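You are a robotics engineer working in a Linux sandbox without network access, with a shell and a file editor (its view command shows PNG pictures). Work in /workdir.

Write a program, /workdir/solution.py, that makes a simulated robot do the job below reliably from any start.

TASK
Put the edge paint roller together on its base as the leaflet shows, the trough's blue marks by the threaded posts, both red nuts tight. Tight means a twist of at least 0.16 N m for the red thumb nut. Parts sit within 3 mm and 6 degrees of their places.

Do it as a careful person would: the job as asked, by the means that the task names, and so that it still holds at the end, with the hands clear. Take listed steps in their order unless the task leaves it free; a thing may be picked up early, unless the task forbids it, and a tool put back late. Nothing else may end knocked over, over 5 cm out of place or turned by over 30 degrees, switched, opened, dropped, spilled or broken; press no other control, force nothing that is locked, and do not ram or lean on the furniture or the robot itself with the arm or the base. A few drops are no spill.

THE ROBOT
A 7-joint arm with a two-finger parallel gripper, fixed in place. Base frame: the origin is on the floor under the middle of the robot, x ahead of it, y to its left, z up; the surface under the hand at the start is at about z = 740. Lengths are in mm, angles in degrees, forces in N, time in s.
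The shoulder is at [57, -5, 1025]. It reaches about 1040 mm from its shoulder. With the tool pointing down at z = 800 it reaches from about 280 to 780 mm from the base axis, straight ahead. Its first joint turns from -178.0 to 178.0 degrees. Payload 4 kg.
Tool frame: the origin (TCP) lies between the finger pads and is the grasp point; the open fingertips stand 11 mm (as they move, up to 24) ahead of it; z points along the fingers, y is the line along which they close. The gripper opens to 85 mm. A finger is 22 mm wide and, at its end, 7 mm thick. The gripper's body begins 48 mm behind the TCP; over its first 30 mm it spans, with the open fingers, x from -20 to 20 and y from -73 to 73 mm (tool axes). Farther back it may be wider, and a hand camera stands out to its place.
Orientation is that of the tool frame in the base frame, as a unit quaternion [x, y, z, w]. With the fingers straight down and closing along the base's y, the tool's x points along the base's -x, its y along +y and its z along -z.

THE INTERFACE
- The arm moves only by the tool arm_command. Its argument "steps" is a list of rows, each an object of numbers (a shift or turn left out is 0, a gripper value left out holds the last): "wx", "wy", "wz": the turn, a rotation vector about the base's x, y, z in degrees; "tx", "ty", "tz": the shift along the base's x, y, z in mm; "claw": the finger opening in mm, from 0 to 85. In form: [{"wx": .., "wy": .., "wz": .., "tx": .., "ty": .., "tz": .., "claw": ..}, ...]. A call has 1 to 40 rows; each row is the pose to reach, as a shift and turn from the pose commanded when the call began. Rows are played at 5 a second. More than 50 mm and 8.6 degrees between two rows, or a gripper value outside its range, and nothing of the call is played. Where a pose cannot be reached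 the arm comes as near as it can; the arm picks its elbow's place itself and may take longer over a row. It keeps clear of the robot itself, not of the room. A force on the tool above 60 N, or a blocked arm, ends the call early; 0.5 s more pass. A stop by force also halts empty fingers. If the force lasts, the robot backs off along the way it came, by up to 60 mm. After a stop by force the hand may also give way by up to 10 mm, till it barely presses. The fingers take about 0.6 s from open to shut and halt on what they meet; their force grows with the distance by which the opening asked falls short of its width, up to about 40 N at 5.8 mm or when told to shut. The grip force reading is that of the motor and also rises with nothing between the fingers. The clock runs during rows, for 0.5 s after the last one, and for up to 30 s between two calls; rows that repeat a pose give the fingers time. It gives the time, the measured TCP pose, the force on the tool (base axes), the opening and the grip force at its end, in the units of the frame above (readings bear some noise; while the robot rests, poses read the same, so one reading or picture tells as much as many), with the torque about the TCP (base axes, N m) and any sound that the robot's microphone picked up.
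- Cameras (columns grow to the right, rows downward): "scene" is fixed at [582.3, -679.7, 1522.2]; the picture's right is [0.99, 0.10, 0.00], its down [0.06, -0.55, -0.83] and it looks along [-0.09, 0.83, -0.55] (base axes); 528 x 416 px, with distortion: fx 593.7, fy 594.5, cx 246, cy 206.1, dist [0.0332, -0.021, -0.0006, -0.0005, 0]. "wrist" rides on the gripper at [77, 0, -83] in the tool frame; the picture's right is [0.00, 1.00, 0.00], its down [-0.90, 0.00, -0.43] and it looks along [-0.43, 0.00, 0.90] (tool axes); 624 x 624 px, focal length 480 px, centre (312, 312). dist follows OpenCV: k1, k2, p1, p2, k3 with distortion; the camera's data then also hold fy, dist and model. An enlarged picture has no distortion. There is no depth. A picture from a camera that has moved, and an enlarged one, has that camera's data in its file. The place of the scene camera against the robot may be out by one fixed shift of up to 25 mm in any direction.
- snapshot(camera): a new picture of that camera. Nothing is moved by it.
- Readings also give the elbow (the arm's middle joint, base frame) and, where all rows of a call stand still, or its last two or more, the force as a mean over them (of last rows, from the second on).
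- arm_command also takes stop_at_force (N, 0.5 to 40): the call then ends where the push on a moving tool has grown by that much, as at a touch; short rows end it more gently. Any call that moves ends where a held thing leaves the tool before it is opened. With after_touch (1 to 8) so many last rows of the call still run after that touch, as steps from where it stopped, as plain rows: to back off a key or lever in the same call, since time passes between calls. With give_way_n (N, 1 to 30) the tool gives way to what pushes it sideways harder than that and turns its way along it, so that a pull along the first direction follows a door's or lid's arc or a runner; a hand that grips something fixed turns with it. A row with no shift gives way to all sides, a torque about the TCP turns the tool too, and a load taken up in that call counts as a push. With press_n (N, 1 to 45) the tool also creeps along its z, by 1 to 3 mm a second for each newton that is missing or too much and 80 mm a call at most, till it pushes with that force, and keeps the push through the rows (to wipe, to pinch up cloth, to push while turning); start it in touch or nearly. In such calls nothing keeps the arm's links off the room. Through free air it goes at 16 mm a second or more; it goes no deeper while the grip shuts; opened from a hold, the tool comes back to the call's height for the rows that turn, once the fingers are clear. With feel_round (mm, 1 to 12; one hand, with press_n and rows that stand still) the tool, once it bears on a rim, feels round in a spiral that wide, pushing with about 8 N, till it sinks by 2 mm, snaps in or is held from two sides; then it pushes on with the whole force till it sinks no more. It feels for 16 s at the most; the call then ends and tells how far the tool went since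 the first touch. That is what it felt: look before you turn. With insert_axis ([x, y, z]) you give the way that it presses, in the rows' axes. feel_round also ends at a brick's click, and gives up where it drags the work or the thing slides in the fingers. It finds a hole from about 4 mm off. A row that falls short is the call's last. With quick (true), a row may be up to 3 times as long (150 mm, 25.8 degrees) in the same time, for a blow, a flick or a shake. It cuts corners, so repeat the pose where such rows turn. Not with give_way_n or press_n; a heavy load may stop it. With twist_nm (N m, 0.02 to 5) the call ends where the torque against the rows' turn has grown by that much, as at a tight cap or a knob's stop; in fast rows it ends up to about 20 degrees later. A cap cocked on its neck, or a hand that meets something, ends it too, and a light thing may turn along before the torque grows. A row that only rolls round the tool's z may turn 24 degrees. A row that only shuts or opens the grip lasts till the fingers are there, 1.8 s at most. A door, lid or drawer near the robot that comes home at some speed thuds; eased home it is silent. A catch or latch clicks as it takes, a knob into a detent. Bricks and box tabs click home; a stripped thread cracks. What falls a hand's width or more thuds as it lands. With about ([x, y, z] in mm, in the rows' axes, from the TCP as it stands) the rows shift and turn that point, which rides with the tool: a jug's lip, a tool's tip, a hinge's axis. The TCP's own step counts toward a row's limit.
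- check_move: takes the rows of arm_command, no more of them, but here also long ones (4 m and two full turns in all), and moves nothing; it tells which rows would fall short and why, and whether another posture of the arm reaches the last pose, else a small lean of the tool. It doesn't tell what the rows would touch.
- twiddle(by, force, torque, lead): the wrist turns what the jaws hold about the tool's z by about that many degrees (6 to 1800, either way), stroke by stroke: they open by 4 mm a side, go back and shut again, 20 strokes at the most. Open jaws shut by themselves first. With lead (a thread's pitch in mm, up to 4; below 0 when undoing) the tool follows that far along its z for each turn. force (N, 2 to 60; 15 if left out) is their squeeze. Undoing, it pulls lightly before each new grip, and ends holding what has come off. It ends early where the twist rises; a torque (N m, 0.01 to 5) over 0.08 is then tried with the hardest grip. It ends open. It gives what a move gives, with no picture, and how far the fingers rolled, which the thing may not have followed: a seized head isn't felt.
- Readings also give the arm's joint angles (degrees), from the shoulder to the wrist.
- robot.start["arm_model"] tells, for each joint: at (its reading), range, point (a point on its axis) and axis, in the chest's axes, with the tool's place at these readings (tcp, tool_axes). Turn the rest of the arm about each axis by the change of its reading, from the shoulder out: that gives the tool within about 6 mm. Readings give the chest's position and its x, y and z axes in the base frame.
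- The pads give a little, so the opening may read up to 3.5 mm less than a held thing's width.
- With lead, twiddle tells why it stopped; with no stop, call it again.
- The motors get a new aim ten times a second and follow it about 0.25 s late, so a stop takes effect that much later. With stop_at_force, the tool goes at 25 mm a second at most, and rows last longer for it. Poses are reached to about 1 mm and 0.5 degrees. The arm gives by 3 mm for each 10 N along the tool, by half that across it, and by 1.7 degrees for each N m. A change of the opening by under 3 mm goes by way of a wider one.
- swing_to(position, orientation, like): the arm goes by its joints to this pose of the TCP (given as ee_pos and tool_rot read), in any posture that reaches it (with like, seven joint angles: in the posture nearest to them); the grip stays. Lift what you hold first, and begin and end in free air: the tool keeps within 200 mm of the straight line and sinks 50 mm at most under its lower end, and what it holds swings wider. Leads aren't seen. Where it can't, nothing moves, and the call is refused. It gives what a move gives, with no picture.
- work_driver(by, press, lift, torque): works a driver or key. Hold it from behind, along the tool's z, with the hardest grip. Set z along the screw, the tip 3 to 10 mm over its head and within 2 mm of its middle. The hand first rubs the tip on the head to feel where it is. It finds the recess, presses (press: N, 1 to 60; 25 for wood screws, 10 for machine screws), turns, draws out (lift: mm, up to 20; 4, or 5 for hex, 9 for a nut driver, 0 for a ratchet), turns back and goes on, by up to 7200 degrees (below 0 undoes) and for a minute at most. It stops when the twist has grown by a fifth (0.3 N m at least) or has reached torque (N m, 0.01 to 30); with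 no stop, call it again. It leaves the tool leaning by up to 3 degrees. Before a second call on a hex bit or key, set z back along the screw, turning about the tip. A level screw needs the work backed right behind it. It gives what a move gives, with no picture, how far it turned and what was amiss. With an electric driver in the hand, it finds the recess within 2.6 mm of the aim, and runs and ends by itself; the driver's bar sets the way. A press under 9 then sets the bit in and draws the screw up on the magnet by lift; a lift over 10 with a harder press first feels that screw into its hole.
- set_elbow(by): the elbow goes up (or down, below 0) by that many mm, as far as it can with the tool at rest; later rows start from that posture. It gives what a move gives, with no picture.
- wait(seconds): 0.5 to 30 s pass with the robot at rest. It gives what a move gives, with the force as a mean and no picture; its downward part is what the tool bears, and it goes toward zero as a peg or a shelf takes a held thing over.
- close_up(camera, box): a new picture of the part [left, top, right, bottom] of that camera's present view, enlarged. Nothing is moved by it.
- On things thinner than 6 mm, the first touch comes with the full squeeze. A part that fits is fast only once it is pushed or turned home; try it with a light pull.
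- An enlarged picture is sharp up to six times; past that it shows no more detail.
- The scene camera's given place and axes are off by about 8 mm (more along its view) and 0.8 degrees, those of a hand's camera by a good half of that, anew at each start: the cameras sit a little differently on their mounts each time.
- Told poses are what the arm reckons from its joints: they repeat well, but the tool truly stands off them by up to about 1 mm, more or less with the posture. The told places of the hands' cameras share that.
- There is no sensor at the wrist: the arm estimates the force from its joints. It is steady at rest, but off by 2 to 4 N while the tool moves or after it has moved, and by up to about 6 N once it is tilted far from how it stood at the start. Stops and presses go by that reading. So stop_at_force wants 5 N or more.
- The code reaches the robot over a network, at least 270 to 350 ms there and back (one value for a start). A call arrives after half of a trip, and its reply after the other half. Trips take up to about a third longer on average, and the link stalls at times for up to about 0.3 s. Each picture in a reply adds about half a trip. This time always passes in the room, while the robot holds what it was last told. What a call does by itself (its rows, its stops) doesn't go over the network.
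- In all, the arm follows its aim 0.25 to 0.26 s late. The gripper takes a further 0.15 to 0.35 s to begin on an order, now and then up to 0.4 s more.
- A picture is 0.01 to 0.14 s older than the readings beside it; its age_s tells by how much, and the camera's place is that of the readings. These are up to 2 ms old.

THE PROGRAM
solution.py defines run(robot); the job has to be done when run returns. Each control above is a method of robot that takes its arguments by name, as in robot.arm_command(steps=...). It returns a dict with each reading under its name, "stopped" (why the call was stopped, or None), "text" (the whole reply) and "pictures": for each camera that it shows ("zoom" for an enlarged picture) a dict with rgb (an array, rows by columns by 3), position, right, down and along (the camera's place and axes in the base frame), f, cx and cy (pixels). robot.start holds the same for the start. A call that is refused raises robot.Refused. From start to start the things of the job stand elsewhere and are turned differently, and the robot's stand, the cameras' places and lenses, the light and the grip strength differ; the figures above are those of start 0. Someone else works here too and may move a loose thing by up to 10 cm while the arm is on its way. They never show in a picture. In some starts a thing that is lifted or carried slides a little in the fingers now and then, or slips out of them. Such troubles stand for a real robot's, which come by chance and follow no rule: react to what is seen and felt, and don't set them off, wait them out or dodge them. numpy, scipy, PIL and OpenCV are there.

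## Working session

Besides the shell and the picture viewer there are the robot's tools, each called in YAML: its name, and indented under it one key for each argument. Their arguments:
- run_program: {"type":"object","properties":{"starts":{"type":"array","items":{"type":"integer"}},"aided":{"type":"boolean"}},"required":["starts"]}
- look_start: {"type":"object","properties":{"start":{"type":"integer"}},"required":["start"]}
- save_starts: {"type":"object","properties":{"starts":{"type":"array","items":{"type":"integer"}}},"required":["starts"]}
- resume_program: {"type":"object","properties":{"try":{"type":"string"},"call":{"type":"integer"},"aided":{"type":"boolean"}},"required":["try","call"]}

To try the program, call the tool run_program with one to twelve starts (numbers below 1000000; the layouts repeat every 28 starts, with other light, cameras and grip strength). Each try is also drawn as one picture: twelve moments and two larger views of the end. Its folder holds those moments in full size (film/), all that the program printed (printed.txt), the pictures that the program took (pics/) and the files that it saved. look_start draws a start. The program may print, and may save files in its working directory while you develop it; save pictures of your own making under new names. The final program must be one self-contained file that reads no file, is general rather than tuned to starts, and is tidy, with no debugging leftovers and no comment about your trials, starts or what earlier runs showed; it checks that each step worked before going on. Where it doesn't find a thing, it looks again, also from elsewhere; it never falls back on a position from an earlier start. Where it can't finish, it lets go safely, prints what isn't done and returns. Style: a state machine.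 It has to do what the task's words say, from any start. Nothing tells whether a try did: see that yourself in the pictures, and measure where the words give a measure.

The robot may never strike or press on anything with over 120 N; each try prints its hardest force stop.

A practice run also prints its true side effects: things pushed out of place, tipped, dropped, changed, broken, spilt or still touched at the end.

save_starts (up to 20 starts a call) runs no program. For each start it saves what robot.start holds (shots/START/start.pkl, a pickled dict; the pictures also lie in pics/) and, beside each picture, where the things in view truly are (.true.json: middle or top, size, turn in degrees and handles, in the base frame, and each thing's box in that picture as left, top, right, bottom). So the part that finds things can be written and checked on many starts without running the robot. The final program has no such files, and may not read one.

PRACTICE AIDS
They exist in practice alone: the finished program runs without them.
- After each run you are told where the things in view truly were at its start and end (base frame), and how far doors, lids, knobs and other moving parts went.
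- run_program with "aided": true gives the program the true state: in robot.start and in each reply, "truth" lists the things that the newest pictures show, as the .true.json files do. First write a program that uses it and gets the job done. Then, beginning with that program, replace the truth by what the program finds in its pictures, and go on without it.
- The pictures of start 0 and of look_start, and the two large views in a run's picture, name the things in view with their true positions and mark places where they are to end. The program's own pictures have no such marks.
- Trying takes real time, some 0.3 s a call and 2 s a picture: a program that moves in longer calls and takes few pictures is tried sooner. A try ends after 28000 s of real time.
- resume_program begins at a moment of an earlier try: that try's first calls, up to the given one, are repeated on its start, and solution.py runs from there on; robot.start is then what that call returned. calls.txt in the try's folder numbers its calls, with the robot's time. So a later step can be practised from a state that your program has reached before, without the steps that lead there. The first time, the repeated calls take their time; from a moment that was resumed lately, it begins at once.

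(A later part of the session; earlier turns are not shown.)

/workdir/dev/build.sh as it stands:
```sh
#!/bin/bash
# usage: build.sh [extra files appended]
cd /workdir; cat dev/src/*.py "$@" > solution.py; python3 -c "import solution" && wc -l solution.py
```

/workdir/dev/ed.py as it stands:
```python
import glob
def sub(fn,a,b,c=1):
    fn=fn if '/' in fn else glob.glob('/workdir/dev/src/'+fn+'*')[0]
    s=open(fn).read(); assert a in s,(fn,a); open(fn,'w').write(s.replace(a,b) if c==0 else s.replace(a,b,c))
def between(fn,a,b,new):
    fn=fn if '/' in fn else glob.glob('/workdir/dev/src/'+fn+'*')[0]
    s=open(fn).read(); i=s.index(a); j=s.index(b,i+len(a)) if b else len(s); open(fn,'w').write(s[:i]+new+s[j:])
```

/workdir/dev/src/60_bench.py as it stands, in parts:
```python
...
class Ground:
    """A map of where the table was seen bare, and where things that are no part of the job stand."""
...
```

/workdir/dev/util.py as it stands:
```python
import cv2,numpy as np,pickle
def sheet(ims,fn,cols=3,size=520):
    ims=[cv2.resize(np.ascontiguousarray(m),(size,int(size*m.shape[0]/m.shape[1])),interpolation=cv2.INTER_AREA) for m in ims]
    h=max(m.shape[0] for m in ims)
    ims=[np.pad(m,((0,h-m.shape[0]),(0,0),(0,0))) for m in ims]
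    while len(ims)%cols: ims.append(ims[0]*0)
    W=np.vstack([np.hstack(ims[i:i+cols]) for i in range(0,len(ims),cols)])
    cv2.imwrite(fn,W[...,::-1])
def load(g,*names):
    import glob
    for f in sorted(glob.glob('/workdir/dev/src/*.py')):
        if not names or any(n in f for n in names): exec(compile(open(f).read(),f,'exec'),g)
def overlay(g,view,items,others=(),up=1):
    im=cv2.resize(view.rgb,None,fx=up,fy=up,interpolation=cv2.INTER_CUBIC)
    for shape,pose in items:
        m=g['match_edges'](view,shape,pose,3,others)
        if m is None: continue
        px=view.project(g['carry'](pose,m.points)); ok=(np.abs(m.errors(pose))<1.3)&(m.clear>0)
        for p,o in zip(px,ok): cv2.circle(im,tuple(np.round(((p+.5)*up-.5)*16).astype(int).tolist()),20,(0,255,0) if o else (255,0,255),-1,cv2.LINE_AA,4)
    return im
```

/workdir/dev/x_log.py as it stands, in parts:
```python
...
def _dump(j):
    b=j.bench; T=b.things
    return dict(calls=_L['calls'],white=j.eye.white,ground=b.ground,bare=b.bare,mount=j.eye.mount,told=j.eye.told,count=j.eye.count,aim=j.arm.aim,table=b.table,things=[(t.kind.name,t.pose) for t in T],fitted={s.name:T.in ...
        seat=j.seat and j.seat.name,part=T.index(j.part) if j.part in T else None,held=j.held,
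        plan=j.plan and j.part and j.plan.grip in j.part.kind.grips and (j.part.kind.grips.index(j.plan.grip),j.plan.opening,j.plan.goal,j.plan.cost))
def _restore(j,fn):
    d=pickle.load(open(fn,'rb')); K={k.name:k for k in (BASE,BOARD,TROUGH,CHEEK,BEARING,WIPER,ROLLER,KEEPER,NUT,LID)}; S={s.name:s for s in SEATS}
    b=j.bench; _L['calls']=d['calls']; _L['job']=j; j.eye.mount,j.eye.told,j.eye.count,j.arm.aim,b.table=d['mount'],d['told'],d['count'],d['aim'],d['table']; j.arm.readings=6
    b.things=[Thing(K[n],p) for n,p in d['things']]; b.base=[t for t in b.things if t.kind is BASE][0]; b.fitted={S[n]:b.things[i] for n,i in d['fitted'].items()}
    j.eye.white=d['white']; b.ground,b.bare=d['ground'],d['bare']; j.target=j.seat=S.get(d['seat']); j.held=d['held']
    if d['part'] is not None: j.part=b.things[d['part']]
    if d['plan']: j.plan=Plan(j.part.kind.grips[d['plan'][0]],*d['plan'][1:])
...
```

```bash
cd /workdir; cat dev/src/24_kinds.py dev/src/50_arm.py
```

```text
# ------------------------------------------- the parts, their grips and seats

@dataclass(eq=False)
class Grip:
    """A tool pose in a part's frame. Unless the grip is square, the part may turn as the fingers close."""
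    pose: np.ndarray
    width: float
    cost: float = 0.0
    square: bool = True

    def corners(self):
        """The corners of the hand in the part's frame."""
        return carry(self.pose, np.vstack([fingers_shape(round(self.width)).hull, WRIST.hull]))


def grip_pair(axis, approach, tip, width, cost, square=True):
    """The two grips that close along an axis with the fingertips at a point."""
    tcp = tip - fingertip(width) * approach
    return [Grip(frame(np.cross(closing, approach), closing, approach, tcp), width, cost, square)
            for closing in (axis, -axis)]


def approaches(axis, pitch):
    return [carry(turn(lean * axis), X if axis[2] else -Z) for lean in np.arange(-180, 180, pitch)]


def grips(axis, width, centre, past, cost=0.0, square=True, side=(0, 0, 0)):
    """Grips that close along an axis, with the fingertips a little past a centre, from all round or from one side."""
    return [grip for approach in approaches(axis, 7.5) if approach @ side <= 0
            for grip in grip_pair(axis, approach, centre + past * approach, width, cost, square)]


def corner_grips(shape, axis):
    """Grips on the outermost faces along an axis, down to those that catch only a corner of them."""
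    low, high = np.percentile(shape.hull @ axis, (0, 100))
    first = approaches(axis, 360)[0]
    plane = shape.centre + lattice(shape.radius, 1.0, first, np.cross(axis, first))
    half = ((high - low) / 2 - 0.3) * axis
    face = plane[(shape.depth(plane + half) < 0) & (shape.depth(plane - half) < 0)]
    found = []
    for approach in approaches(axis, 15):
        side, depth = np.cross(axis, approach), face @ approach
        top = np.average(face, axis=0, weights=np.exp((depth.min() - depth) / 4))
        for bite, aside in itertools.product((4, 5.5, 7, 10, 14), (-9, -4.5, 0, 4.5, 9)):
            tip = top + aside * side + (depth.min() - 0.5 + bite - top @ approach) * approach
            behind, across = (tip - face) @ approach, np.abs((face - tip) @ side)
            touched = face[(behind > 0) & (across < np.minimum(11, 8 + behind))]
            if len(touched) >= 14:
                lever = np.linalg.norm(touched.mean(axis=0) - shape.mass_centre)
                found += grip_pair(axis, approach, tip, high - low, 4 + 200 / len(touched) + lever / 8)
    return found


def pinches(thing):
    """Grips from straight above that take a thing however it lies."""
    shape, back = thing.kind.shape, inverse(thing.pose)[:3, :3]
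    found = []
    for axis, aside, past in itertools.product(circle(1, 36)[:18] @ back.T, (-8, -4, 0, 4, 8), (0, 4)):
        down = back @ -Z
        tip = shape.mass_centre + aside * np.cross(axis, down) + past * down
        near = shape.probes - tip
        near = near[(np.abs(near @ np.cross(axis, down)) < 11) & (near @ down < 0)] @ axis
        if len(near) > 3 and 4 < np.ptp(near) < 70:
            tip = tip + (near.min() + near.max()) / 2 * axis
            found += grip_pair(axis, down, tip, np.ptp(near), 22 + abs(aside) / 2 - past, square=False)
    return found


def turns(axis, count, height=0.0):
    return [shift(z=height) @ turn(360 * k / count * axis) @ shift(z=-height) for k in range(count)]


def combined(first, second):
    return [a @ b for a in first for b in second]


# Colours as ranges of log(red / green), log(blue / green) and log(green), each against the table's.
GREEN = ((-0.8, -0.11), (-0.2, 0.14), (-1.6, 0.3))
RED = ((0.42, 2.0), (-0.3, 0.2), (-2.5, 0.3))
BLUE = ((-0.9, 0.05), (0.16, 1.5), (-2.5, 0.3))
BRASS = ((0.03, 0.6), (-2.0, -0.48), (-2.5, 0.7))
WOOD = ((0.13, 0.45), (-0.62, -0.18), (-1.2, 0.3))
BLACK = ((-0.15, 0.15), (-0.15, 0.2), (-3.5, -0.5))
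PALE = ((-0.14, 0.17), (-0.2, 0.14), (-1.0, 1.5))
BARE = ((-0.07, 0.07), (-0.08, 0.08), (-0.4, 0.25))


@dataclass(eq=False)
class Kind:
    """A sort of thing. It looks and fits the same after each of its symmetries."""
    name: str
    shape: Shape
    colour: tuple
    symmetries: list
    grips: list = field(default_factory=list)
    flat_axes: tuple = ()
    blue_marks: list = field(default_factory=list)

    def all_grips(self):
        return self.grips + [grip for axis in self.flat_axes for grip in corner_grips(self.shape, axis)]

    def resting(self, pose, level):
        """The pose, raised or lowered to stand on a level."""
        return shift(z=level - carry(pose, self.shape.hull)[:, 2].min()) @ pose

    def weight_height(self, pose):
        return carry(self.resting(pose, 0), self.shape.mass_centre)[2]

    def distinct(self, ups):
        """Poses with these directions up, leaving out those that look alike."""
        poses = []
        for up in ups:
            if all(pose[2, :3] @ same[:3, :3] @ up < 0.98 for pose in poses for same in self.symmetries):
                side = unit(np.cross(Y if abs(up[2]) > 0.99 else Z, up))
                poses.append(inverse(frame(side, np.cross(up, side), up, self.shape.centre)))
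        return poses

    def stances(self):
        """The ways it can lie on a table, from upright to upside down."""
        poses = self.distinct([Z, *sorted(-ConvexHull(self.shape.hull).equations[:, :3], key=lambda up: -up[2])])
        return poses[:1] + [pose for pose in poses[1:] if all(
            self.weight_height(turn(push) @ pose) > self.weight_height(pose) for push in circle(14, 8))]

    def attitudes(self):
        """All the ways it can lean on other things."""
        height = np.linspace(1, -1, 200)
        angle = 2.39996 * np.arange(200)
        return self.distinct(np.column_stack([*np.sqrt(1 - height ** 2) * [np.cos(angle), np.sin(angle)], height]))

    def tipped(self, stance, angle):
        """The stance tipped by an angle to each side from which it surely falls back."""
        def rights_itself(axis):
            return np.diff([self.weight_height(turn(a * axis) @ stance) for a in range(0, angle + 13, 3)]).min() > 0

        return [turn(angle * axis) @ stance for axis in filter(rights_itself, circle(1, 4))] if angle else [stance]

    def period(self, pose):
        """The turn about the vertical after which it looks the same."""
        return 360 / sum(pose[2, :3] @ same[:3, :3] @ pose[2, :3] > 0.9999 for same in self.symmetries)

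    def nearest(self, pose, other):
        """Of the poses that look like pose, the one that is turned least against the other."""
        return max((pose @ s for s in self.symmetries), key=lambda same: np.sum(same[:3, :3] * other[:3, :3]))


@dataclass(eq=False)
class Thing:
    kind: Kind
    pose: np.ndarray

    @property
    def middle(self):
        return carry(self.pose, self.kind.shape.centre)

    @property
    def hull(self):
        return carry(self.pose, self.kind.shape.hull)


def blockers(thing, things):
    """What may hide parts of a thing, as (shape, pose, margin)."""
    return [(t.kind.shape, t.pose, -0.3) for t in things
            if t is not thing and np.linalg.norm(t.middle - thing.middle) < 170]


def gap_between(shape, pose, things):
    """The least distance from a shape at a pose to the things, counted up to 20 mm."""
    least = 20.0
    for thing in things:
        other = thing.kind.shape
        if np.linalg.norm(carry(pose, shape.centre) - thing.middle) < shape.radius + other.radius + least:
            into = inverse(pose) @ thing.pose
            least = min(least, shape.depth(carry(into, other.probes)).min())
            if least < 20:
                least = min(least, other.depth(carry(inverse(into), shape.probes)).min())
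    return least


NUT_FLATS = circle(1, 24)[1:12:2]

BASE = Kind("base", base_shape(), GREEN, [UPRIGHT])
BOARD = Kind("parts board", board_shape(), WOOD, [UPRIGHT])
TROUGH = Kind("trough", trough_shape(), PALE, [UPRIGHT], grips(X, 52, (0, 12, 23), 6), (X, Z),
              [(x, y, 30) for x in span(21) for y in (36, 45)] + [(x, 40.5, 18) for x in span(26)])
CHEEK = Kind("cheek", cheek_shape(), PALE, turns(Z, 2),
             grips(Y, 68, (0, 0, 36), 9) + [g for y in span(20) for g in grips(X, 14, (0, y, 39), 7, 3)], (X, Y, Z))
BEARING = Kind("bearing", bearing_shape(), BRASS, turns(Z, 2), grips(X, 21, (0, 0, 9), 6), (X, Y))
WIPER = Kind("wiper", wiper_shape(), BLUE, combined(turns(Z, 2), turns(X, 2, 21)),
             grips(Y, 5, (0, 0, 36), 7, side=Z) + grips(Y, 5, (0, 0, 6), 7, side=-Z), (X, Y, Z))
ROLLER = Kind("roller", roller_shape(), PALE, combined(turns(Z, 2), turns(X, 48, 22)), grips(X, 30, (0, 0, 22), -6))
KEEPER = Kind("keeper", keeper_shape(), BLACK, combined(turns(Z, 2), turns(X, 2, 3.95)),
              grips(Y, 68, (0, 0, 3.95), 2.5) + grips(X, 16, (0, 0, 3.95), 2.5, 2), (X, Y, Z))
NUT = Kind("nut", nut_shape(), RED, turns(Z, 12),
           [g for axis in NUT_FLATS for g in grips(axis, 25.2, (0, 0, 9), 5.5)], NUT_FLATS)
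LID = Kind("lid", lid_shape(), PALE, turns(Z, 2),
           [g for axis in circle(1, 12)[:6] for g in grips(axis, 14, (0, 0, 17), 6, 2 * axis[1], square=False)],
           (X, Y), list(circle(3, 4) + 24 * Z))

PARTS = (TROUGH, LID, NUT, BEARING, WIPER, KEEPER, ROLLER, CHEEK)
SHELVES = {BASE: (DECK,), BOARD: (6, 14), TROUGH: (3, 30), CHEEK: (46,)}
SPIN_AXES = {ROLLER: X, NUT: Z}


@dataclass(eq=False)
class Seat:
    """A part's place on the base, the height above it where it meets its guides, and what guides it."""
    name: str
    kind: Kind
    pose: np.ndarray
    entry: float
    hosts: list = field(default_factory=list)


def assembly_order():
    def pair(kind, y, z, entry, hosts=()):
        return [Seat(f"{side} {kind.name}", kind, shift(x, y, z), entry, list(hosts[k:k + 1]))
                for k, (side, x) in enumerate((("left", -POST_X), ("right", POST_X)))]

    trough = Seat("trough", TROUGH, shift(z=DECK), 6)
    cheeks = pair(CHEEK, AXLE_Y, DECK, THREADED_TOP - DECK)
    bearings = pair(BEARING, AXLE_Y, 44, 16, cheeks)
    wiper = Seat("wiper", WIPER, shift(0, 40.5, 17.5), 26.5, [trough])
    roller = Seat("roller", ROLLER, shift(0, AXLE_Y, 31), 14, bearings)
    lid = Seat("lid", LID, shift(0, -32.5, 38), 6, [trough])
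    return [trough, *cheeks, *bearings, wiper, roller, *pair(KEEPER, AXLE_Y, 60, THREADED_TOP - 60),
            *pair(NUT, THREADED_Y, 68, THREADED_TOP - 68), lid]


SEATS = assembly_order()
ASIDE = Seat("table", None, UPRIGHT, 0)


# ----------------------------------------------------------------- the arm

class Trouble(Exception):
    """A step did not work out."""


class Arm:
    """Moves the tool and keeps track of what it was told and what it reads."""

    ROW_KEYS = ("tx", "ty", "tz", "wx", "wy", "wz")
    ROLL_LIMIT = 173.0
    MIN_SPARE = 4.0

    def __init__(self, robot):
        self.robot = robot
        start = robot.start
        points = np.array(start["arm_model"]["point"])
        self.chest = frame(*start["chest axes"], start["chest position"])
        self.shoulder = carry(self.chest, np.r_[points[0, :2], points[1, 2]])
        self.upper_arm = np.linalg.norm(points[3] - points[1])
        self.forearm = np.linalg.norm(points[5] - points[3])
        self.hand_length = np.linalg.norm(start["arm_model"]["tcp"] - points[5])
        self.aim, self.readings = np.eye(4), 0
        self.read(start, aim_lost=True)

    def call(self, control, **arguments):
        try:
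            return getattr(self.robot, control)(**arguments)
        except self.robot.Refused as refusal:
            raise Trouble(f"{control} was refused ({refusal})") from None

    def read(self, reply, aim_lost=False):
        """Takes in a reply. The commanded pose is known only as a mean of the readings."""
        self.reply = reply
        self.pose = shift(*reply["ee_pos"])
        self.pose[:3, :3] = Rotation.from_quat(reply["tool_rot"]).as_matrix()
        self.opening = reply["gripper_width"]
        self.force = np.array(reply["contact_force"], float)
        self.joints = np.array(reply["joint angles"], float)
        self.stopped = reply["stopped"]
        distance, angle = apart(self.aim, self.pose)
        if not (aim_lost or self.stopped) and (distance > (6 if self.readings > 1 else 15) or angle > 5):
            self.stopped = "the pose was not reached"
        if aim_lost or self.stopped:
            self.aim, self.readings = self.pose, 0
        elif np.linalg.norm(self.force) < 6:
            self.readings += 1
            self.aim = nudged(self.aim, offset(self.aim, self.pose) / min(self.readings, 6))

    def posture(self, pose):
        """Spare reach, wrist bend and wrist roll at a pose, with the elbow up.

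        A roll past the wrist's limit is made up for by the elbow, which has to stay bent for that.
        """
        toward = pose[:3, 3] - self.hand_length * pose[:3, 2] - self.shoulder
        length = np.linalg.norm(toward)
        along = toward / length
        cosine = (length ** 2 + self.forearm ** 2 - self.upper_arm ** 2) / (2 * length * self.forearm)
        drop = np.arccos(np.clip(cosine, -1, 1))
        forearm = np.cos(drop) * along - np.sin(drop) * unit(Z - along[2] * along)
        roll = wrap(90 + heading(np.cross(forearm, pose[:3, 2]) @ pose[:3, :3]))
        bend = np.degrees(np.arccos(np.clip(forearm @ pose[:3, 2], -1, 1)))
        reach = (self.upper_arm + self.forearm) * np.cos(1.5 * np.radians(max(0.0, abs(roll) - self.ROLL_LIMIT)))
        return reach - length, bend, roll

    def outward(self, point):
        """The level vector from the shoulder to a point."""
        return (point - self.shoulder) * (1, 1, 0)

    def reaches(self, pose):
        spare, bend, _ = self.posture(pose)
        return self.MIN_SPARE <= spare < 440 and 18 < bend < 113

    def eased(self, pose, spare, axis=None):
        """The pose, leaned toward the shoulder as little as it takes to leave some reach to spare."""
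        natural = unit(np.cross(pose[:3, 3] - self.shoulder, Z))
        axis = natural if axis is None else axis * np.sign(axis @ natural)
        for angle in np.arange(0, 50, 0.5):
            leaned = nudged(pose, np.r_[0, 0, 0, angle * axis])
            if self.posture(leaned)[0] >= spare:
                break
        return leaned

    def play(self, path, claw=None, **options):
        """Passes through the poses of a path, one a row. False if the arm was stopped."""
        path = [self.aim] + [self.eased(pose, 0.0) for pose in path]
        poses = [pose for start, end in zip(path, path[1:]) for pose in self.line(start, end, 48)]
        while poses:
            count = 1
            while count < min(40, len(poses)) and apart(self.aim, poses[count])[1] < 170:
                count += 1
            rows = [dict(zip(self.ROW_KEYS, map(float, offset(self.aim, p)))) for p in poses[:count]]
            if claw is not None:
                rows[0]["claw"] = float(np.clip(claw, 0, OPEN))
            reply = self.call("arm_command", steps=rows, **options)
            self.aim, poses = poses[count - 1], poses[count:]
            self.read(reply, aim_lost="press_n" in options or "give_way_n" in options)
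            if self.stopped:
                return False
        return True

    @staticmethod
    def line(start, end, pace):
        """Poses from start to end, at most pace mm apart."""
        step = offset(start, end)
        count = int(max(np.linalg.norm(step[:3]) / pace, np.linalg.norm(step[3:]) / 8.3)) + 1
        return [nudged(start, step * (k + 1) / count) for k in range(count)]

    @staticmethod
    def ramp(count):
        """Shares of a way, row by row, with a gentle start and end."""
        speed = np.minimum(1, 5 * np.minimum(np.arange(count) + 0.5, count - np.arange(count) - 0.5) / count)
        return np.cumsum(speed) / speed.sum()

    def move(self, pose, pace=25.0, claw=None, **options):
        return self.play(self.line(self.aim, pose, pace), claw, **options)

    def set_claw(self, opening):
        self.play([self.aim], opening)

    def relax(self):
        """Takes the strain off the tool after it has pressed on something."""
        for _ in range(4):
            if np.linalg.norm(self.force) > 4:
                self.play([shift(*0.45 * self.force) @ self.aim])
                self.aim, self.readings = self.pose, 0

    def travel(self, goal, level, claw=None):
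        """Rises to the level, turns the wrist the way it can, goes over and comes down.

        Where the camera swings outward on the way, the hand draws in by as much.
        """
        first, last = (shift(z=max(0.0, level - p[2, 3])) @ p for p in (self.aim, goal))
        roll = self.joints[6] + wrap(self.posture(first)[2] - self.joints[6])
        needed = self.posture(last)[2] - roll + wrap(heading(self.outward(last[:3, 3])) - heading(self.outward(first[:3, 3])))
        *_, sine, cosine = Rotation.from_matrix(last[:3, :3] @ first[:3, :3].T).as_quat()
        spin = needed + wrap(2 * heading((cosine, sine)) - needed)
        step = offset(first, nudged(last, np.r_[0, 0, 0, -spin * Z]))
        moving, spinning = (int(1.3 * rows) + 2 for rows in (
            np.linalg.norm(step[:3]) / 36, (abs(spin) + np.linalg.norm(step[3:])) / 8.2))
        count = max(moving, spinning)
        path = self.line(self.aim, first, 20)
        for way, share in zip(np.r_[np.zeros(count - moving), self.ramp(moving)], self.ramp(count)):
            pose = nudged(nudged(first, step * np.repeat((way, share), 3)), np.r_[0, 0, 0, spin * share * Z])
            away = self.outward(pose[:3, 3])
            swing = self.overhang(pose) - (1 - share) * self.overhang(first) - share * self.overhang(last)
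            path.append(shift(*-unit(away) * max(0.0, min(swing, np.linalg.norm(away) + swing - 640))) @ pose)
        if not self.play(path + self.line(last, goal, 15) + [goal], claw):
            raise Trouble(f"the arm was stopped on its way ({self.stopped})")

    def overhang(self, pose):
        """How far the hand camera stands out beyond the TCP, away from the shoulder."""
        return CAMERA_REACH * max(0.0, pose[:3, 0] @ unit(self.outward(pose[:3, 3])))

    def unwind(self, goal):
        """Goes to a pose in free air by the joints, into the posture with the elbow up."""
        _, bend, roll = self.posture(goal)
        like = [heading(goal[:3, 3] - self.shoulder), 30, 0, 80, 0, bend, np.clip(roll, -170, 170)]
        reply = self.call("swing_to", position=goal[:3, 3].tolist(), like=[float(q) for q in like],
                          orientation=Rotation.from_matrix(goal[:3, :3]).as_quat().tolist())
        self.aim = goal
        self.read(reply)


class Eye:
    """The hand camera. Its true place on the hand differs from the told one by a correction."""

    def __init__(self, robot, arm):
        self.robot, self.arm = robot, arm
        self.lens = robot.start["pictures"]["wrist"]
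        self.told = inverse(arm.pose) @ camera_pose(self.lens)
        self.mount = self.told.copy()
        self.count = 1
        self.white = None

    def pose_for(self, point, yaw, pitch, distance, above=8.0):
        """The tool pose that shows a point at a distance, so many degrees above the picture's middle."""
        tool = tool_pose((0, 0, 0), yaw, pitch)
        return shift(*(point - carry(tool @ self.mount @ turn(above * X), distance * Z))) @ tool

    def look(self, points=None):
        """Takes a picture, enlarged to the points if there are any."""
        if points is None:
            picture = self.robot.snapshot(camera="wrist")["pictures"]["wrist"]
        else:
            whole = Camera(self.lens, self.arm.pose @ self.mount)
            pixels = np.clip(whole.project(points), 0, whole.size)
            half = min(max(np.ptp(pixels, axis=0).max() / 2 + 24, 100), whole.size.min() / 2)
            middle = np.clip((pixels.min(axis=0) + pixels.max(axis=0)) / 2, half, whole.size - half)
            box = [int(v) for v in (*(middle - half), *(middle + half))]
            picture = self.robot.close_up(camera="wrist", box=box)["pictures"]["zoom"]
        told = camera_pose(picture)
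        self.count += 1
        self.told = nudged(self.told, offset(self.told, inverse(self.arm.pose) @ told) / self.count)
        tool = told @ inverse(self.told)
        return View(picture, tool @ self.mount, [(fingers_shape(round(self.arm.opening)), tool, 0.5)], tool, self.white)

    def find_pads(self, view):
        """Corrects the mount by where the open fingers show."""
        pads = pads_shape(self.arm.opening)
        own = View(view.picture, self.mount)
        sideways, ahead = np.arange(-15, 15.1, 0.75), np.arange(-32, 32.1, 1.0)
        steps = np.array(list(itertools.product(sideways, sideways, ahead))) @ self.mount[:3, :3].T
        scores = slide(own, pads, UPRIGHT, steps, 0.7)
        fits = [refine([own], pads, shift(*steps[k]), (3, 3, 3, 0.01, 0.01, 0.01)) for k in np.argsort(-scores)[:5]]
        pose, share = max(fits, key=lambda fit: fit[1])
        if share < 0.4:
            raise Trouble("the fingers were not recognised in the hand camera")
        self.mount = inverse(pose) @ self.mount

    def calibrate(self, wide, views, shape, pose):
        """Fits the mount, and the pose of an upright thing, to wide views of the fingers and views of the thing."""
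        pads = pads_shape(self.arm.opening)
        own = [View(v.picture, self.mount) for v in wide]
        mount, tools = self.mount, [camera_pose(v.picture) @ inverse(self.told) for v in views]
        spread = np.r_[[5] * 3, [0.7] * 3, [10] * 4, [0.3] * 3 * len(views)]

        def apply(values):
            self.mount = nudged(mount, values[:6])
            for view in own:
                view.camera = self.mount
            for view, tool, error in zip(views, tools, values[10:].reshape(-1, 3)):
                view.camera = shift(*error) @ tool @ self.mount
            return nudged(pose, np.r_[values[6:9], values[9] * Z])

        def errors(values, seen, held):
            placed = apply(values)
            found = [np.sqrt(m.weight * m.clear) * m.errors(p) for ms, p in ((seen, placed), (held, UPRIGHT)) for m in ms]
            return np.concatenate(found + [0.5 * values / spread] * 8)

        values = np.zeros(len(spread))
        apply(values)
        guesses = [track(v, shape, pose, 8, (3, 3, 3, 0.5, 0.5, 1))[0] for v in views]
        for reach in (4, 4, 3, 3):
            seen = [m for m in (match_edges(v, shape, g, reach) for v, g in zip(views, guesses)) if m]
            held = [m for m in (match_edges(v, pads, UPRIGHT, reach) for v in own) if m]
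            values = least_squares(errors, values, loss="cauchy", x_scale=spread, args=(seen, held), max_nfev=25).x
            guesses = [apply(values)] * len(views)
        share = np.median([support(v, shape, guesses[0]) for v in views])
        if share < 0.5:
            raise Trouble("the views of the base do not agree")
        return guesses[0]
```

```bash
cd /workdir; cat dev/src/30_view.py dev/src/40_find.py; cat dev/sum.py dev/sh.py dev/t_re.py
```

```text
# ---------------------------------------------------------------- pictures

def camera_pose(picture):
    pose = frame(picture["right"], picture["down"], picture["along"], picture["position"])
    pose[:3, :3] = Rotation.from_matrix(pose[:3, :3]).as_matrix()
    return pose


class Camera:
    """A pinhole camera at a pose."""

    def __init__(self, picture, camera):
        self.focal = picture["f"]
        self.middle = np.array([picture["cx"], picture["cy"]]) - 0.5
        self.size = np.array(picture["rgb"].shape[1::-1])
        self.camera = camera

    def project(self, points):
        local = carry(inverse(self.camera), points)
        return self.focal * local[..., :2] / np.maximum(local[..., 2:], 1.0) + self.middle

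    def cells(self, points):
        """Rows and columns of the pixels at which points show."""
        pixels = np.clip(self.project(points) + 0.5, 0, self.size - 1).astype(int)
        return pixels[..., 1], pixels[..., 0]

    def on_level(self, pixels, z):
        """Where the rays through pixels meet the level z."""
        flat = (np.asarray(pixels, float) - self.middle) / self.focal
        rays = flat @ self.camera[:3, :2].T + self.camera[:3, 2]
        return self.camera[:3, 3] + rays * (z - self.camera[2, 3]) / np.minimum(rays[..., 2:], -1e-3)

    def scale(self, point):
        """Pixels per mm at a point."""
        return self.focal / max(carry(inverse(self.camera), point)[2], 1.0)

    def within(self, pixels, border=4):
        return np.all((pixels >= border) & (pixels <= self.size - 1 - border), axis=-1)


class View(Camera):
    """One picture, with what is known to stand in its way as (shape, pose, margin)."""

    DIRECTIONS = 12
    CHANNELS = np.array([[0.33, 0.34, 0.33], [0.7, -0.7, 0.0], [0.4, 0.4, -0.8]], np.float32)

    def __init__(self, picture, camera, blockers=(), tool=None, white=None):
        super().__init__(picture, camera)
        self.picture, self.blockers, self.tool = picture, list(blockers), tool
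        self.rgb = np.ascontiguousarray(picture["rgb"], np.uint8)
        self.white = self.table_colour() if white is None else white
        self.masks = {}
        light = 110 * np.log(self.rgb.astype(np.float32) + 25)
        self.tone = cv2.GaussianBlur(light @ self.CHANNELS.T, (0, 0), 0.8)

    def table_colour(self):
        """The colour of the picture's pale ground."""
        pixels = self.rgb[::4, ::4].reshape(-1, 3).astype(float)
        pale = (np.ptp(pixels, axis=1) < 0.3 * pixels[:, 1]) & (pixels[:, 1] >= 0.6 * np.percentile(pixels[:, 1], 90))
        return np.median(pixels[pale] if pale.any() else pixels, axis=0) + 1e-3

    def mask(self, colour):
        """Which pixels have a colour (1) and which do not (0)."""
        if colour not in self.masks:
            light = np.log(cv2.GaussianBlur(self.rgb, (0, 0), 0.8) / self.white + 0.05)
            tints = light @ np.array([[1, 0, 0], [-1, -1, 1], [0, 1, 0]])
            self.masks[colour] = cv2.inRange(tints, *zip(*colour)) // 255
        return self.masks[colour]

    def coloured(self, points, colour):
        """Which points show in a colour."""
        return self.mask(colour)[self.cells(points)] > 0

    def sees(self, points, others=()):
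        """Which points are in the picture and not behind something known."""
        seen = self.within(self.project(points))
        for shape, pose, margin in itertools.chain(self.blockers, others):
            back = inverse(pose)
            seen[seen] = ~shape.hides(carry(back, points[seen]), carry(back, self.camera[:3, 3]), margin)
        return seen

    def edges_of(self, shape, pose, others=()):
        """Indices, places (in the shape's frame) and weights of the edge samples in sight."""
        index, points, weight = shape.visible(carry(inverse(pose), self.camera[:3, 3]))
        seen = self.sees(carry(pose, points), others)
        return index[seen], points[seen], weight[seen]

    def across(self, pose, points, tangents):
        """Pixels of edge samples and the picture's directions across them."""
        pixels = self.project(carry(pose, points))
        along = unit(self.project(carry(pose, points + 0.05 * tangents)) - pixels)
        return pixels, along[:, ::-1] * (1, -1)

    def nearest_edge(self, pixels, normals, reach):
        """How far along each normal the picture has an edge, and how clear it is (0 to 1)."""
        steps = np.arange(-reach - 2, reach + 3)
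        sideways = normals[:, ::-1] * (1, -1)
        grid = pixels[:, None] + steps[:, None] * normals[:, None]
        profile = np.mean([cv2.remap(self.tone, (grid + k * sideways[:, None]).astype(np.float32), None,
                                     cv2.INTER_LINEAR, borderMode=cv2.BORDER_REPLICATE)
                           for k in (-3, -1.5, 0, 1.5, 3)], axis=0)
        slope = np.linalg.norm(profile[:, 2:] - profile[:, :-2], axis=2) / 2
        before, here, after = slope[:, :-2], slope[:, 1:-1], slope[:, 2:]
        strongest = cv2.dilate(slope, np.ones((1, 9), np.uint8))[:, 1:-1]
        peak = (here >= before) & (here > after) & (here > 1.3) & (here > 0.3 * strongest)
        clear = peak * here / (here + 3)
        best = np.argmax(clear * np.exp(-1.5 * (steps[2:-2] / reach) ** 2), axis=1)
        a, b, c, clear = (v[np.arange(len(best)), best] for v in (before, here, after, clear))
        return best - reach + np.clip(0.5 * (a - c) / np.minimum(a - 2 * b + c, -1e-6), -0.5, 0.5), clear

    def gaps(self):
        """For each edge direction, every pixel's distance from an edge that runs so, in quarter pixels."""
        smooth = cv2.GaussianBlur(self.tone, (0, 0), 0.6)
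        dx, dy = (cv2.Sobel(smooth, cv2.CV_32F, *order) for order in ((1, 0), (0, 1)))
        channel = np.argmax(dx ** 2 + dy ** 2, axis=2)[..., None]
        dx, dy = (np.take_along_axis(d, channel, 2)[..., 0] for d in (dx, dy))
        floor = max(9.0, 2.5 * float(np.percentile(np.hypot(dx, dy), 35)))
        edge = cv2.Canny((8 * dx).astype(np.int16), (8 * dy).astype(np.int16),
                         8 * floor, 16 * floor, L2gradient=True) > 0
        rows, columns = np.nonzero(edge)
        angle = np.degrees(np.arctan2(dy[edge], dx[edge]))
        maps = np.ones((self.DIRECTIONS, *edge.shape), np.uint8)
        for k, free in enumerate(maps):
            runs_so = np.abs(wrap(2 * angle - 360 * k / self.DIRECTIONS)) < 36
            free[rows[runs_so], columns[runs_so]] = 0
            free[:] = np.minimum(cv2.distanceTransform(free, cv2.DIST_L2, 3), 63) * 4
        maps[:, [0, -1]] = maps[:, :, [0, -1]] = 255
        return maps

    def edge_distance(self, points):
        """How many pixels from the nearest edge the points show."""
        return self.gaps[(slice(None), *self.cells(points))].min(axis=0) / 4

    def agreement(self, points, tangents, steps, tolerance):
        """How well edge samples lie on edges (0 to 1) when shifted by each of the steps."""
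        middle = steps.mean(axis=0)
        _, normals = self.across(shift(*middle), points, tangents)
        planes = np.round(heading(normals.T) * self.DIRECTIONS / 180).astype(np.int32) % self.DIRECTIONS
        width = 4 * max(1.5, tolerance * self.scale(points.mean(axis=0) + middle))
        worth = np.exp(-(np.arange(256, dtype=np.float32) / width) ** 2)
        local = carry(inverse(self.camera), points).astype(np.float32)
        moves = (steps @ self.camera[:3, :3]).astype(np.float32)
        zoom = np.float32(self.focal) / np.maximum(local[:, 2] + moves[:, 2:], 1)
        columns, rows = (np.clip((local[:, k] + moves[:, k, None]) * zoom + float(self.middle[k] + 0.5),
                                 0, int(self.size[k]) - 1).astype(np.int32) for k in (0, 1))
        return worth[self.gaps[planes, rows, columns]].mean(axis=1)


@dataclass
class Match:
    """Edge samples of a shape paired with lines in one picture."""
    view: View
    index: np.ndarray
    points: np.ndarray
    normals: np.ndarray
    levels: np.ndarray
    weight: np.ndarray
    clear: np.ndarray

    def errors(self, pose):
        return np.sum(self.normals * self.view.project(carry(pose, self.points)), axis=1) - self.levels


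def match_edges(view, shape, pose, reach, others=()):
    index, points, weight = view.edges_of(shape, pose, others)
    if len(index) < 6:
        return None
    pixels, normals = view.across(pose, points, shape.samples[index, 3:6])
    found, clear = view.nearest_edge(pixels, normals, reach)
    return Match(view, index, points, normals, np.sum(normals * pixels, axis=1) + found, weight, clear)


def refine(views, shape, pose, freedom, others=(), axes=UPRIGHT, reaches=(7, 5, 4, 3, 3)):
    """Fits a pose to the edges in the views.

    freedom tells how far it may plausibly shift along and turn about the
    given axes. Returns the pose and the share of its edges that were found.
    """
    start, share = pose, 0.0
    basis = np.kron(np.eye(2), axes[:3, :3]) * np.asarray(freedom, float)
    for reach in reaches:
        matches = [m for m in (match_edges(v, shape, pose, reach, others) for v in views) if m]
        if not matches:
            return start, 0.0
        weight = np.concatenate([m.weight for m in matches])
        clear = np.concatenate([m.clear for m in matches])

        def errors(trial):
            return np.concatenate([m.errors(trial) for m in matches])

        error = errors(pose)
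        slopes = np.column_stack([(errors(nudged(pose, 0.01 * b, shape.centre)) - error) / 0.01 for b in basis.T])
        drift = np.linalg.solve(basis, offset(start, pose, shape.centre))
        step = np.zeros(6)
        for spread in (0.5 * reach, 0.3 * reach, 0.2 * reach):
            trust = 0.5 * weight * clear / (1 + ((error + slopes @ step) / spread) ** 2)
            step = -np.linalg.solve(slopes.T * trust @ slopes + np.eye(6), slopes.T * trust @ error + drift)
        pose = nudged(pose, basis @ step, shape.centre)
        share = np.sum(weight * (clear > 0) * (np.abs(errors(pose)) < 1.3)) / np.sum(weight)
    return pose, float(share)


def support(view, shape, pose, others=()):
    """The share of a shape's edges that the view shows where the pose has them."""
    match = match_edges(view, shape, pose, 3, others)
    if match is None:
        return 0.0
    return float(np.average((match.clear > 0) & (np.abs(match.errors(pose)) < 1.5), weights=match.weight))


def spread_out(weight, count):
    """Indices of up to count samples, evenly spread by weight."""
    total = np.cumsum(weight)
    return np.unique(np.searchsorted(total, (np.arange(count) + 0.5) / count * total[-1]))


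def slide(view, shape, pose, steps, tolerance, others=()):
    """How well a shape agrees with the view when shifted from the pose by each of the steps."""
    index, points, weight = view.edges_of(shape, pose, others)
    if len(index) < 6:
        return np.zeros(len(steps))
    some = spread_out(weight, 110)
    tangents = shape.samples[index[some], 3:6] @ pose[:3, :3].T
    return view.agreement(carry(pose, points[some]), tangents, steps, tolerance)


def track(view, shape, pose, reach, freedom, others=(), axes=UPRIGHT, swing=0.0):
    """Finds a shape that may have slid by reach in the axes' xy plane and turned by swing about their z."""
    pitch = max(0.6, reach / 14)
    steps = lattice(reach, pitch, axes[:3, 0], axes[:3, 1])
    count = int(np.radians(swing) * shape.radius / (1.3 * pitch))
    guesses = []
    for angle in np.arange(-count, count + 1) * swing / max(count, 1):
        turned = nudged(pose, np.r_[0, 0, 0, angle * axes[:3, 2]], shape.centre)
        scores = slide(view, shape, turned, steps, pitch, others)
        guesses.append((scores.max(), shift(*steps[scores.argmax()]) @ turned))
    guesses.sort(key=lambda guess: -guess[0])
    fits = [refine([view], shape, start, freedom, others, axes) for start in [pose] + [g for _, g in guesses[:3]]]
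    best = max(fits, key=lambda fit: fit[1])
    return fits[0] if fits[0][1] > best[1] - 0.03 else best


# ------------------------------------------------------------ finding things

TILE = 60.0

# How far a pose may plausibly be off along and about three axes.
ON_TABLE = (2.0, 2.0, 0.4, 0.1, 0.1, 3.0)
STEADY = (1.0, 1.0, 0.4, 0.1, 0.1, 0.5)
IN_SEAT = (1.0, 1.0, 0.2, 0.3, 0.3, 1.5)
IN_HAND = (2.0, 2.0, 0.4, 0.7, 1.0, 4.0)
PIVOTING = (2.0, 2.0, 0.4, 0.7, 5.0, 4.0)
ON_AXLE = (2.0, 2.0, 0.4, 0.7, 1.0, 0.01)
ANYHOW = (3.0, 3.0, 3.0, 6.0, 6.0, 6.0)


@functools.lru_cache(maxsize=None)
def template(shape, direction):
    """Places and tangents of some edge samples that show from a direction."""
    eye = shape.centre + 380 * unit(direction)
    index, points, weight = shape.visible(eye)
    some = spread_out(weight, 80)
    return points[some], shape.samples[index[some], 3:6]


def sweep(view, kind, stance, centre):
    """The best rough pose of a thing that lies in a stance on the tile round a centre, with its score."""
    shape, period = kind.shape, kind.period(stance)
    pitch = max(1.5, shape.radius / 22)
    marks = np.linspace(-TILE / 2, TILE / 2, int(TILE / pitch) + 1)
    steps = np.array(list(itertools.product(marks, marks, [0.0])))
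    stance = kind.resting(stance, 0)
    middle = centre + carry(stance, shape.centre)
    steps = steps[view.edge_distance(middle + steps) < 0.5 * shape.radius * view.scale(middle)]
    best = (0.0, None)
    if len(steps) == 0 or not view.coloured(middle + 1.4 * steps, kind.colour).any():
        return best
    for yaw in np.linspace(0, period, int(np.radians(period) * shape.radius / (1.5 * pitch)) + 1, endpoint=False):
        pose = shift(*centre) @ turn(yaw * Z) @ stance
        filled = view.coloured(steps[:, None] + carry(pose, shape.inside[:10]), kind.colour).mean(axis=1)
        likely = filled >= 0.5
        if likely.any():
            direction = np.round(9 * unit(view.camera[:3, 3] - middle) @ pose[:3, :3])
            points, tangents = template(shape, tuple(direction))
            scores = view.agreement(carry(pose, points), tangents @ pose[:3, :3].T, steps[likely], pitch)
            scores *= np.minimum(1, filled[likely] + 0.3)
            if scores.max() > best[0]:
                best = (float(scores.max()), shift(*steps[likely][scores.argmax()]) @ pose)
    return best


def best_views(views, points, count, least=0.7):
    """The views that show most of the points, the nearest first."""
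    rated = [(view.sees(points).mean(), view) for view in views]
    rated = [(seen - np.linalg.norm(view.camera[:3, 3] - points.mean(axis=0)) / view.focal, view)
             for seen, view in rated if seen >= least]
    return [view for _, view in sorted(rated, key=lambda pair: -pair[0])[:count]]


def likeness(view, kind, pose, others=()):
    """How much a view looks like a thing at a pose, by edges and colours (0 to 1)."""
    points = carry(pose, kind.shape.inside)
    points = points[view.sees(points, others)]
    if len(points) < 3:
        return 0.0
    score = support(view, kind.shape, pose, others) * min(1.0, view.coloured(points, kind.colour).mean() + 0.5)
    if kind.blue_marks:
        marks = carry(pose, kind.blue_marks)
        marks = marks[view.sees(marks, [*others, (kind.shape, pose, -0.1)])]
        score *= min(1.0, 0.6 + 2 * view.coloured(marks, BLUE).mean()) if len(marks) else 1.0
    return score


def settle(views, kind, pose, freedom, others):
    """Fits a rough pose to the views that show it best. Gives its likeness, the pose and the number of views."""
    some = best_views(views, carry(pose, kind.shape.hull), 3)
    if not some:
        return 0.0, pose, 0
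    reach = int(3 + some[0].scale(pose[:3, 3]) * (1 + kind.shape.radius / 30))
    pose, _ = refine(some, kind.shape, pose, freedom, others, reaches=(reach, max(5, reach * 2 // 3), 5, 4, 3, 3))
    return float(np.mean([likeness(view, kind, pose, others) for view in some])), pose, len(some)


def at_best_depth(views, first, shape, pose):
    """Moves a pose along the first view's line of sight to where all views agree with it best."""
    steps = np.arange(-6, 24, 1.5)[:, None] * unit(first.camera[:3, 3] - carry(pose, shape.centre))
    views = best_views(views, carry(pose, shape.hull), 3) or [first]
    scores = np.mean([slide(view, shape, pose, steps, 1.5) for view in views], axis=0)
    return scores.max(), shift(*steps[scores.argmax()]) @ pose, first


def candidates(views, kind, tiles, stances, known):
    """Places clear of the known things where the views may show a thing, as settle gives them, the best first."""
    def ranked(guesses):
        return sorted((guess for guess in guesses if guess[0] > 0.2), key=lambda guess: -guess[0])

    leaning = stances is kind.attitudes
    around = circle(TILE / 2 + 0.7 * kind.shape.radius, 12)
    rough = ranked((*sweep(view, kind, stance, centre), view) for centre in tiles
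                   for view in best_views(views, centre + np.vstack([around, around / 2]), 1, 0.5) for stance in stances)
    if leaning:
        rough = ranked(at_best_depth(views, view, kind.shape, pose) for _, pose, view in rough[:300])
    clear = (pose for _, pose, _ in rough if gap_between(kind.shape, pose, known) > -3.5 - 2 * leaning)
    found = []
    for pose in itertools.islice(clear, min(40, 12 + 6 * len(stances))):
        others = blockers(Thing(kind, pose), known)
        for angle in (0, 180) if len(kind.symmetries) == 1 else (0,):
            turned = nudged(pose, np.r_[0, 0, 0, angle * pose[:3, 2]], kind.shape.centre)
            found.append(settle(views, kind, turned, ANYHOW if leaning else ON_TABLE, others))
    return ranked(fit for fit in found if gap_between(kind.shape, fit[1], known) > -2)


import sys,glob,re,collections,numpy as np
mins=collections.defaultdict(list)
for d in sorted(sum((glob.glob('/workdir/runs/'+a) for a in sys.argv[1:]),[])):
    st='';seat=''; ev=[]
    for l in open(d+'/log.txt'):
        m=re.match(r'#(\d+) t=\S+ (\w+) \[(.*?)\]',l)
        if m: st,seat=m[2],m[3]
        m=re.search(r'v(\d+) track ([a-z ]+) ([\d.]+)',l)
        if m: mins[(st,m[2])].append((float(m[3]),d.split('start')[-1]+':'+m[1]))
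        m=re.search(r'SITS ([a-z ]+) (\w+) sup ([\d.]+) \[\s*([\d.]+)\s+([\d.]+)',l)
        if m and (m[2]=='False' or float(m[4])>1.8 or float(m[5])>2.5 or float(m[3])<.7): ev.append('SITS %s %s %s %s %s'%m.groups())
        if 'feel_round' in l: ev.append('feel:'+seat.split()[-1])
        if 'OFF' in l and 'out of reach' in l: ev.append('REACH:'+st+':'+seat)
        if 'sound' in l: ev.append('SOUND:'+st+':'+seat)
    print(d.split('/')[-1],ev)
print('; '.join('%s/%s %s'%(*k,[x for x in sorted(v)[:3] if x[0]<.75]) for k,v in sorted(mins.items()) if min(v)[0]<.75))
import sys,cv2,glob; sys.path.insert(0,'/workdir/dev')
import util
d=sorted(glob.glob('/workdir/runs/'+sys.argv[1]))[-1]; size=int(sys.argv[2]); ns=[]
for a in sys.argv[3:]:
    ns+=list(range(int(a.split('-')[0]),int(a.split('-')[-1])+1))
ims=[cv2.imread(d+'/v%03d.jpg'%n)[...,::-1] for n in ns]
util.sheet(ims,'/workdir/dev/o.png',min(len(ims),1900//size),size)
from t_plan import *
rng=np.random.default_rng(1)
for kind in PARTS[int(sys.argv[1])::2]:
  for si,stance in enumerate(kind.stances[1:],1):
   for rep in range(2):
    j=layout(int(rng.integers(28))); b=j.bench
    for seat in SEATS:
        if seat.kind is kind: break
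        t=b.loose(seat.kind)[0]; t.pose=b.base.pose@seat.pose; b.fitted[seat]=t
    t=b.loose(kind)[0]
    for o in b.loose(kind)[1:]: b.forget(o)
    t.pose=kind.resting(shift(*b.free_spots(t)[-1])@turn(rng.uniform(0,360)*Z)@stance,740); o=[]; t0=time.time()
    for it in range(5):
        st=j.choose()
        try:
            if st==j.rearrange: st()
        except Trouble: o.append('FAIL'); break
        p=j.plan; o.append('%s w%.0f c%.0f L%.0f/%.0f'%('park %s'%p.goal[2,:3].round(1) if j.target is ASIDE else 'SEAT',p.grip.width,p.cost,180-tilt(t.pose@p.grip.pose),180-tilt(p.goal@p.grip.pose)))
        if j.target is not ASIDE: break
        # settle
        g=p.goal
        for k in range(200):
            c=min([g]+[turn(a)@g for a in circle(1,8)],key=kind.weight_height)
            if c is g: break
            g=c
        t.pose=kind.resting(shift(*(carry(p.goal,kind.shape.centre)-carry(g,kind.shape.centre)))@g,740)
    print(kind.name,stance[2,:3].round(1),' | '.join(o),'%.0fs'%(time.time()-t0),flush=True)
```

```bash
cd /workdir/dev; python3 - <<'E'
from ed import *
sub('/workdir/dev/x_log.py',"ground=b.ground,bare=b.bare,","ground=b.ground and vars(b.ground),")
sub('/workdir/dev/x_log.py',"b.ground,b.bare=d['ground'],d['bare'];","b.ground=Ground(np.zeros(3)); vars(b.ground).update(d['ground']);")
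E
cd ..; dev/build.sh dev/x_log.py; cat dev/t_plan.py; df -h /workdir | tail -1; du -sh runs
```

```text
from data import *
K=[BASE,TROUGH,CHEEK,BEARING,KEEPER,CHEEK,BEARING,KEEPER,ROLLER,WIPER,LID,NUT,NUT]
def layout(s):
    st=pickle.load(open(f'/workdir/shots/{s}/start.pkl','rb'))
    class R: start=st
    j=Job(R); b=j.bench
    T=json.load(open(sorted(glob.glob(f'/workdir/shots/{s}/pics/*scene*.true.json'))[0]))['things']
    th=[Thing(k,tpose(t)) for k,t in zip(K,T)]; th.append(Thing(BOARD,shift(*T[9]['centre'][:2],740)@turn(T[8]['yaw']*Z)))
    b.things=th; b.base=th[0]; g=b.ground=Ground(b.base.pose[:3,3]); P=g.points-b.base.middle
    g.bare=(abs(P[:,0]+P[:,1])<270)&(abs(P[:,0]-P[:,1])<350); return j
if __name__=='__main__':
  for s in range(28):
    j=layout(s); b=j.bench; pl=j.planner; o=[]; t0=time.time()
    for seat in SEATS:
        ps=[(t,pl.best(t,[b.base.pose@seat.pose@y for y in t.kind.symmetries],t.kind.grips)) for t in b.loose(seat.kind)]
        t,p=min(ps,key=lambda x:x[1].cost if x[1] else 1e9)
        if p.grip is None: o.append(seat.kind.name[:2]+':NONE')
        else:
            a=pl.taking_pose(t,p.grip); c=p.goal@p.grip.pose
            l=[round(180-tilt(x)) for x in (a,c)]; ov=[round(j.arm.overhang(x)) for x in (a,c)]
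            if p.cost>9 or max(ov)>40: o.append('%s:%d+%d%s c%.0f%s'%(seat.kind.name[:2],p.grip.width,p.opening-p.grip.width+.1,' L%d/%d'%tuple(l) if max(l) else '',p.cost,' OV%d/%d'%tuple(ov) if max(ov)>40 else ''))
        t.pose=b.base.pose@seat.pose; b.fitted[seat]=t
    if o: print(s,'|'.join(o))
/dev/vda        252G  2.6G   79G   4% /
1016M	runsTraceback (most recent call last):
  File "<string>", line 1, in <module>
    import solution
  File "/workdir/solution.py", line 2060, in <module>
    if callable(_f) and _n not in('run','__init__','height','holding','check_hold','look_at_goal','let_go') and _f.__code__.co_argcount==1: _wrap(_n)
                                                                                                                ^^^^^^^^^^^
AttributeError: 'staticmethod' object has no attribute '__code__'. Did you mean: '__call__'?
```

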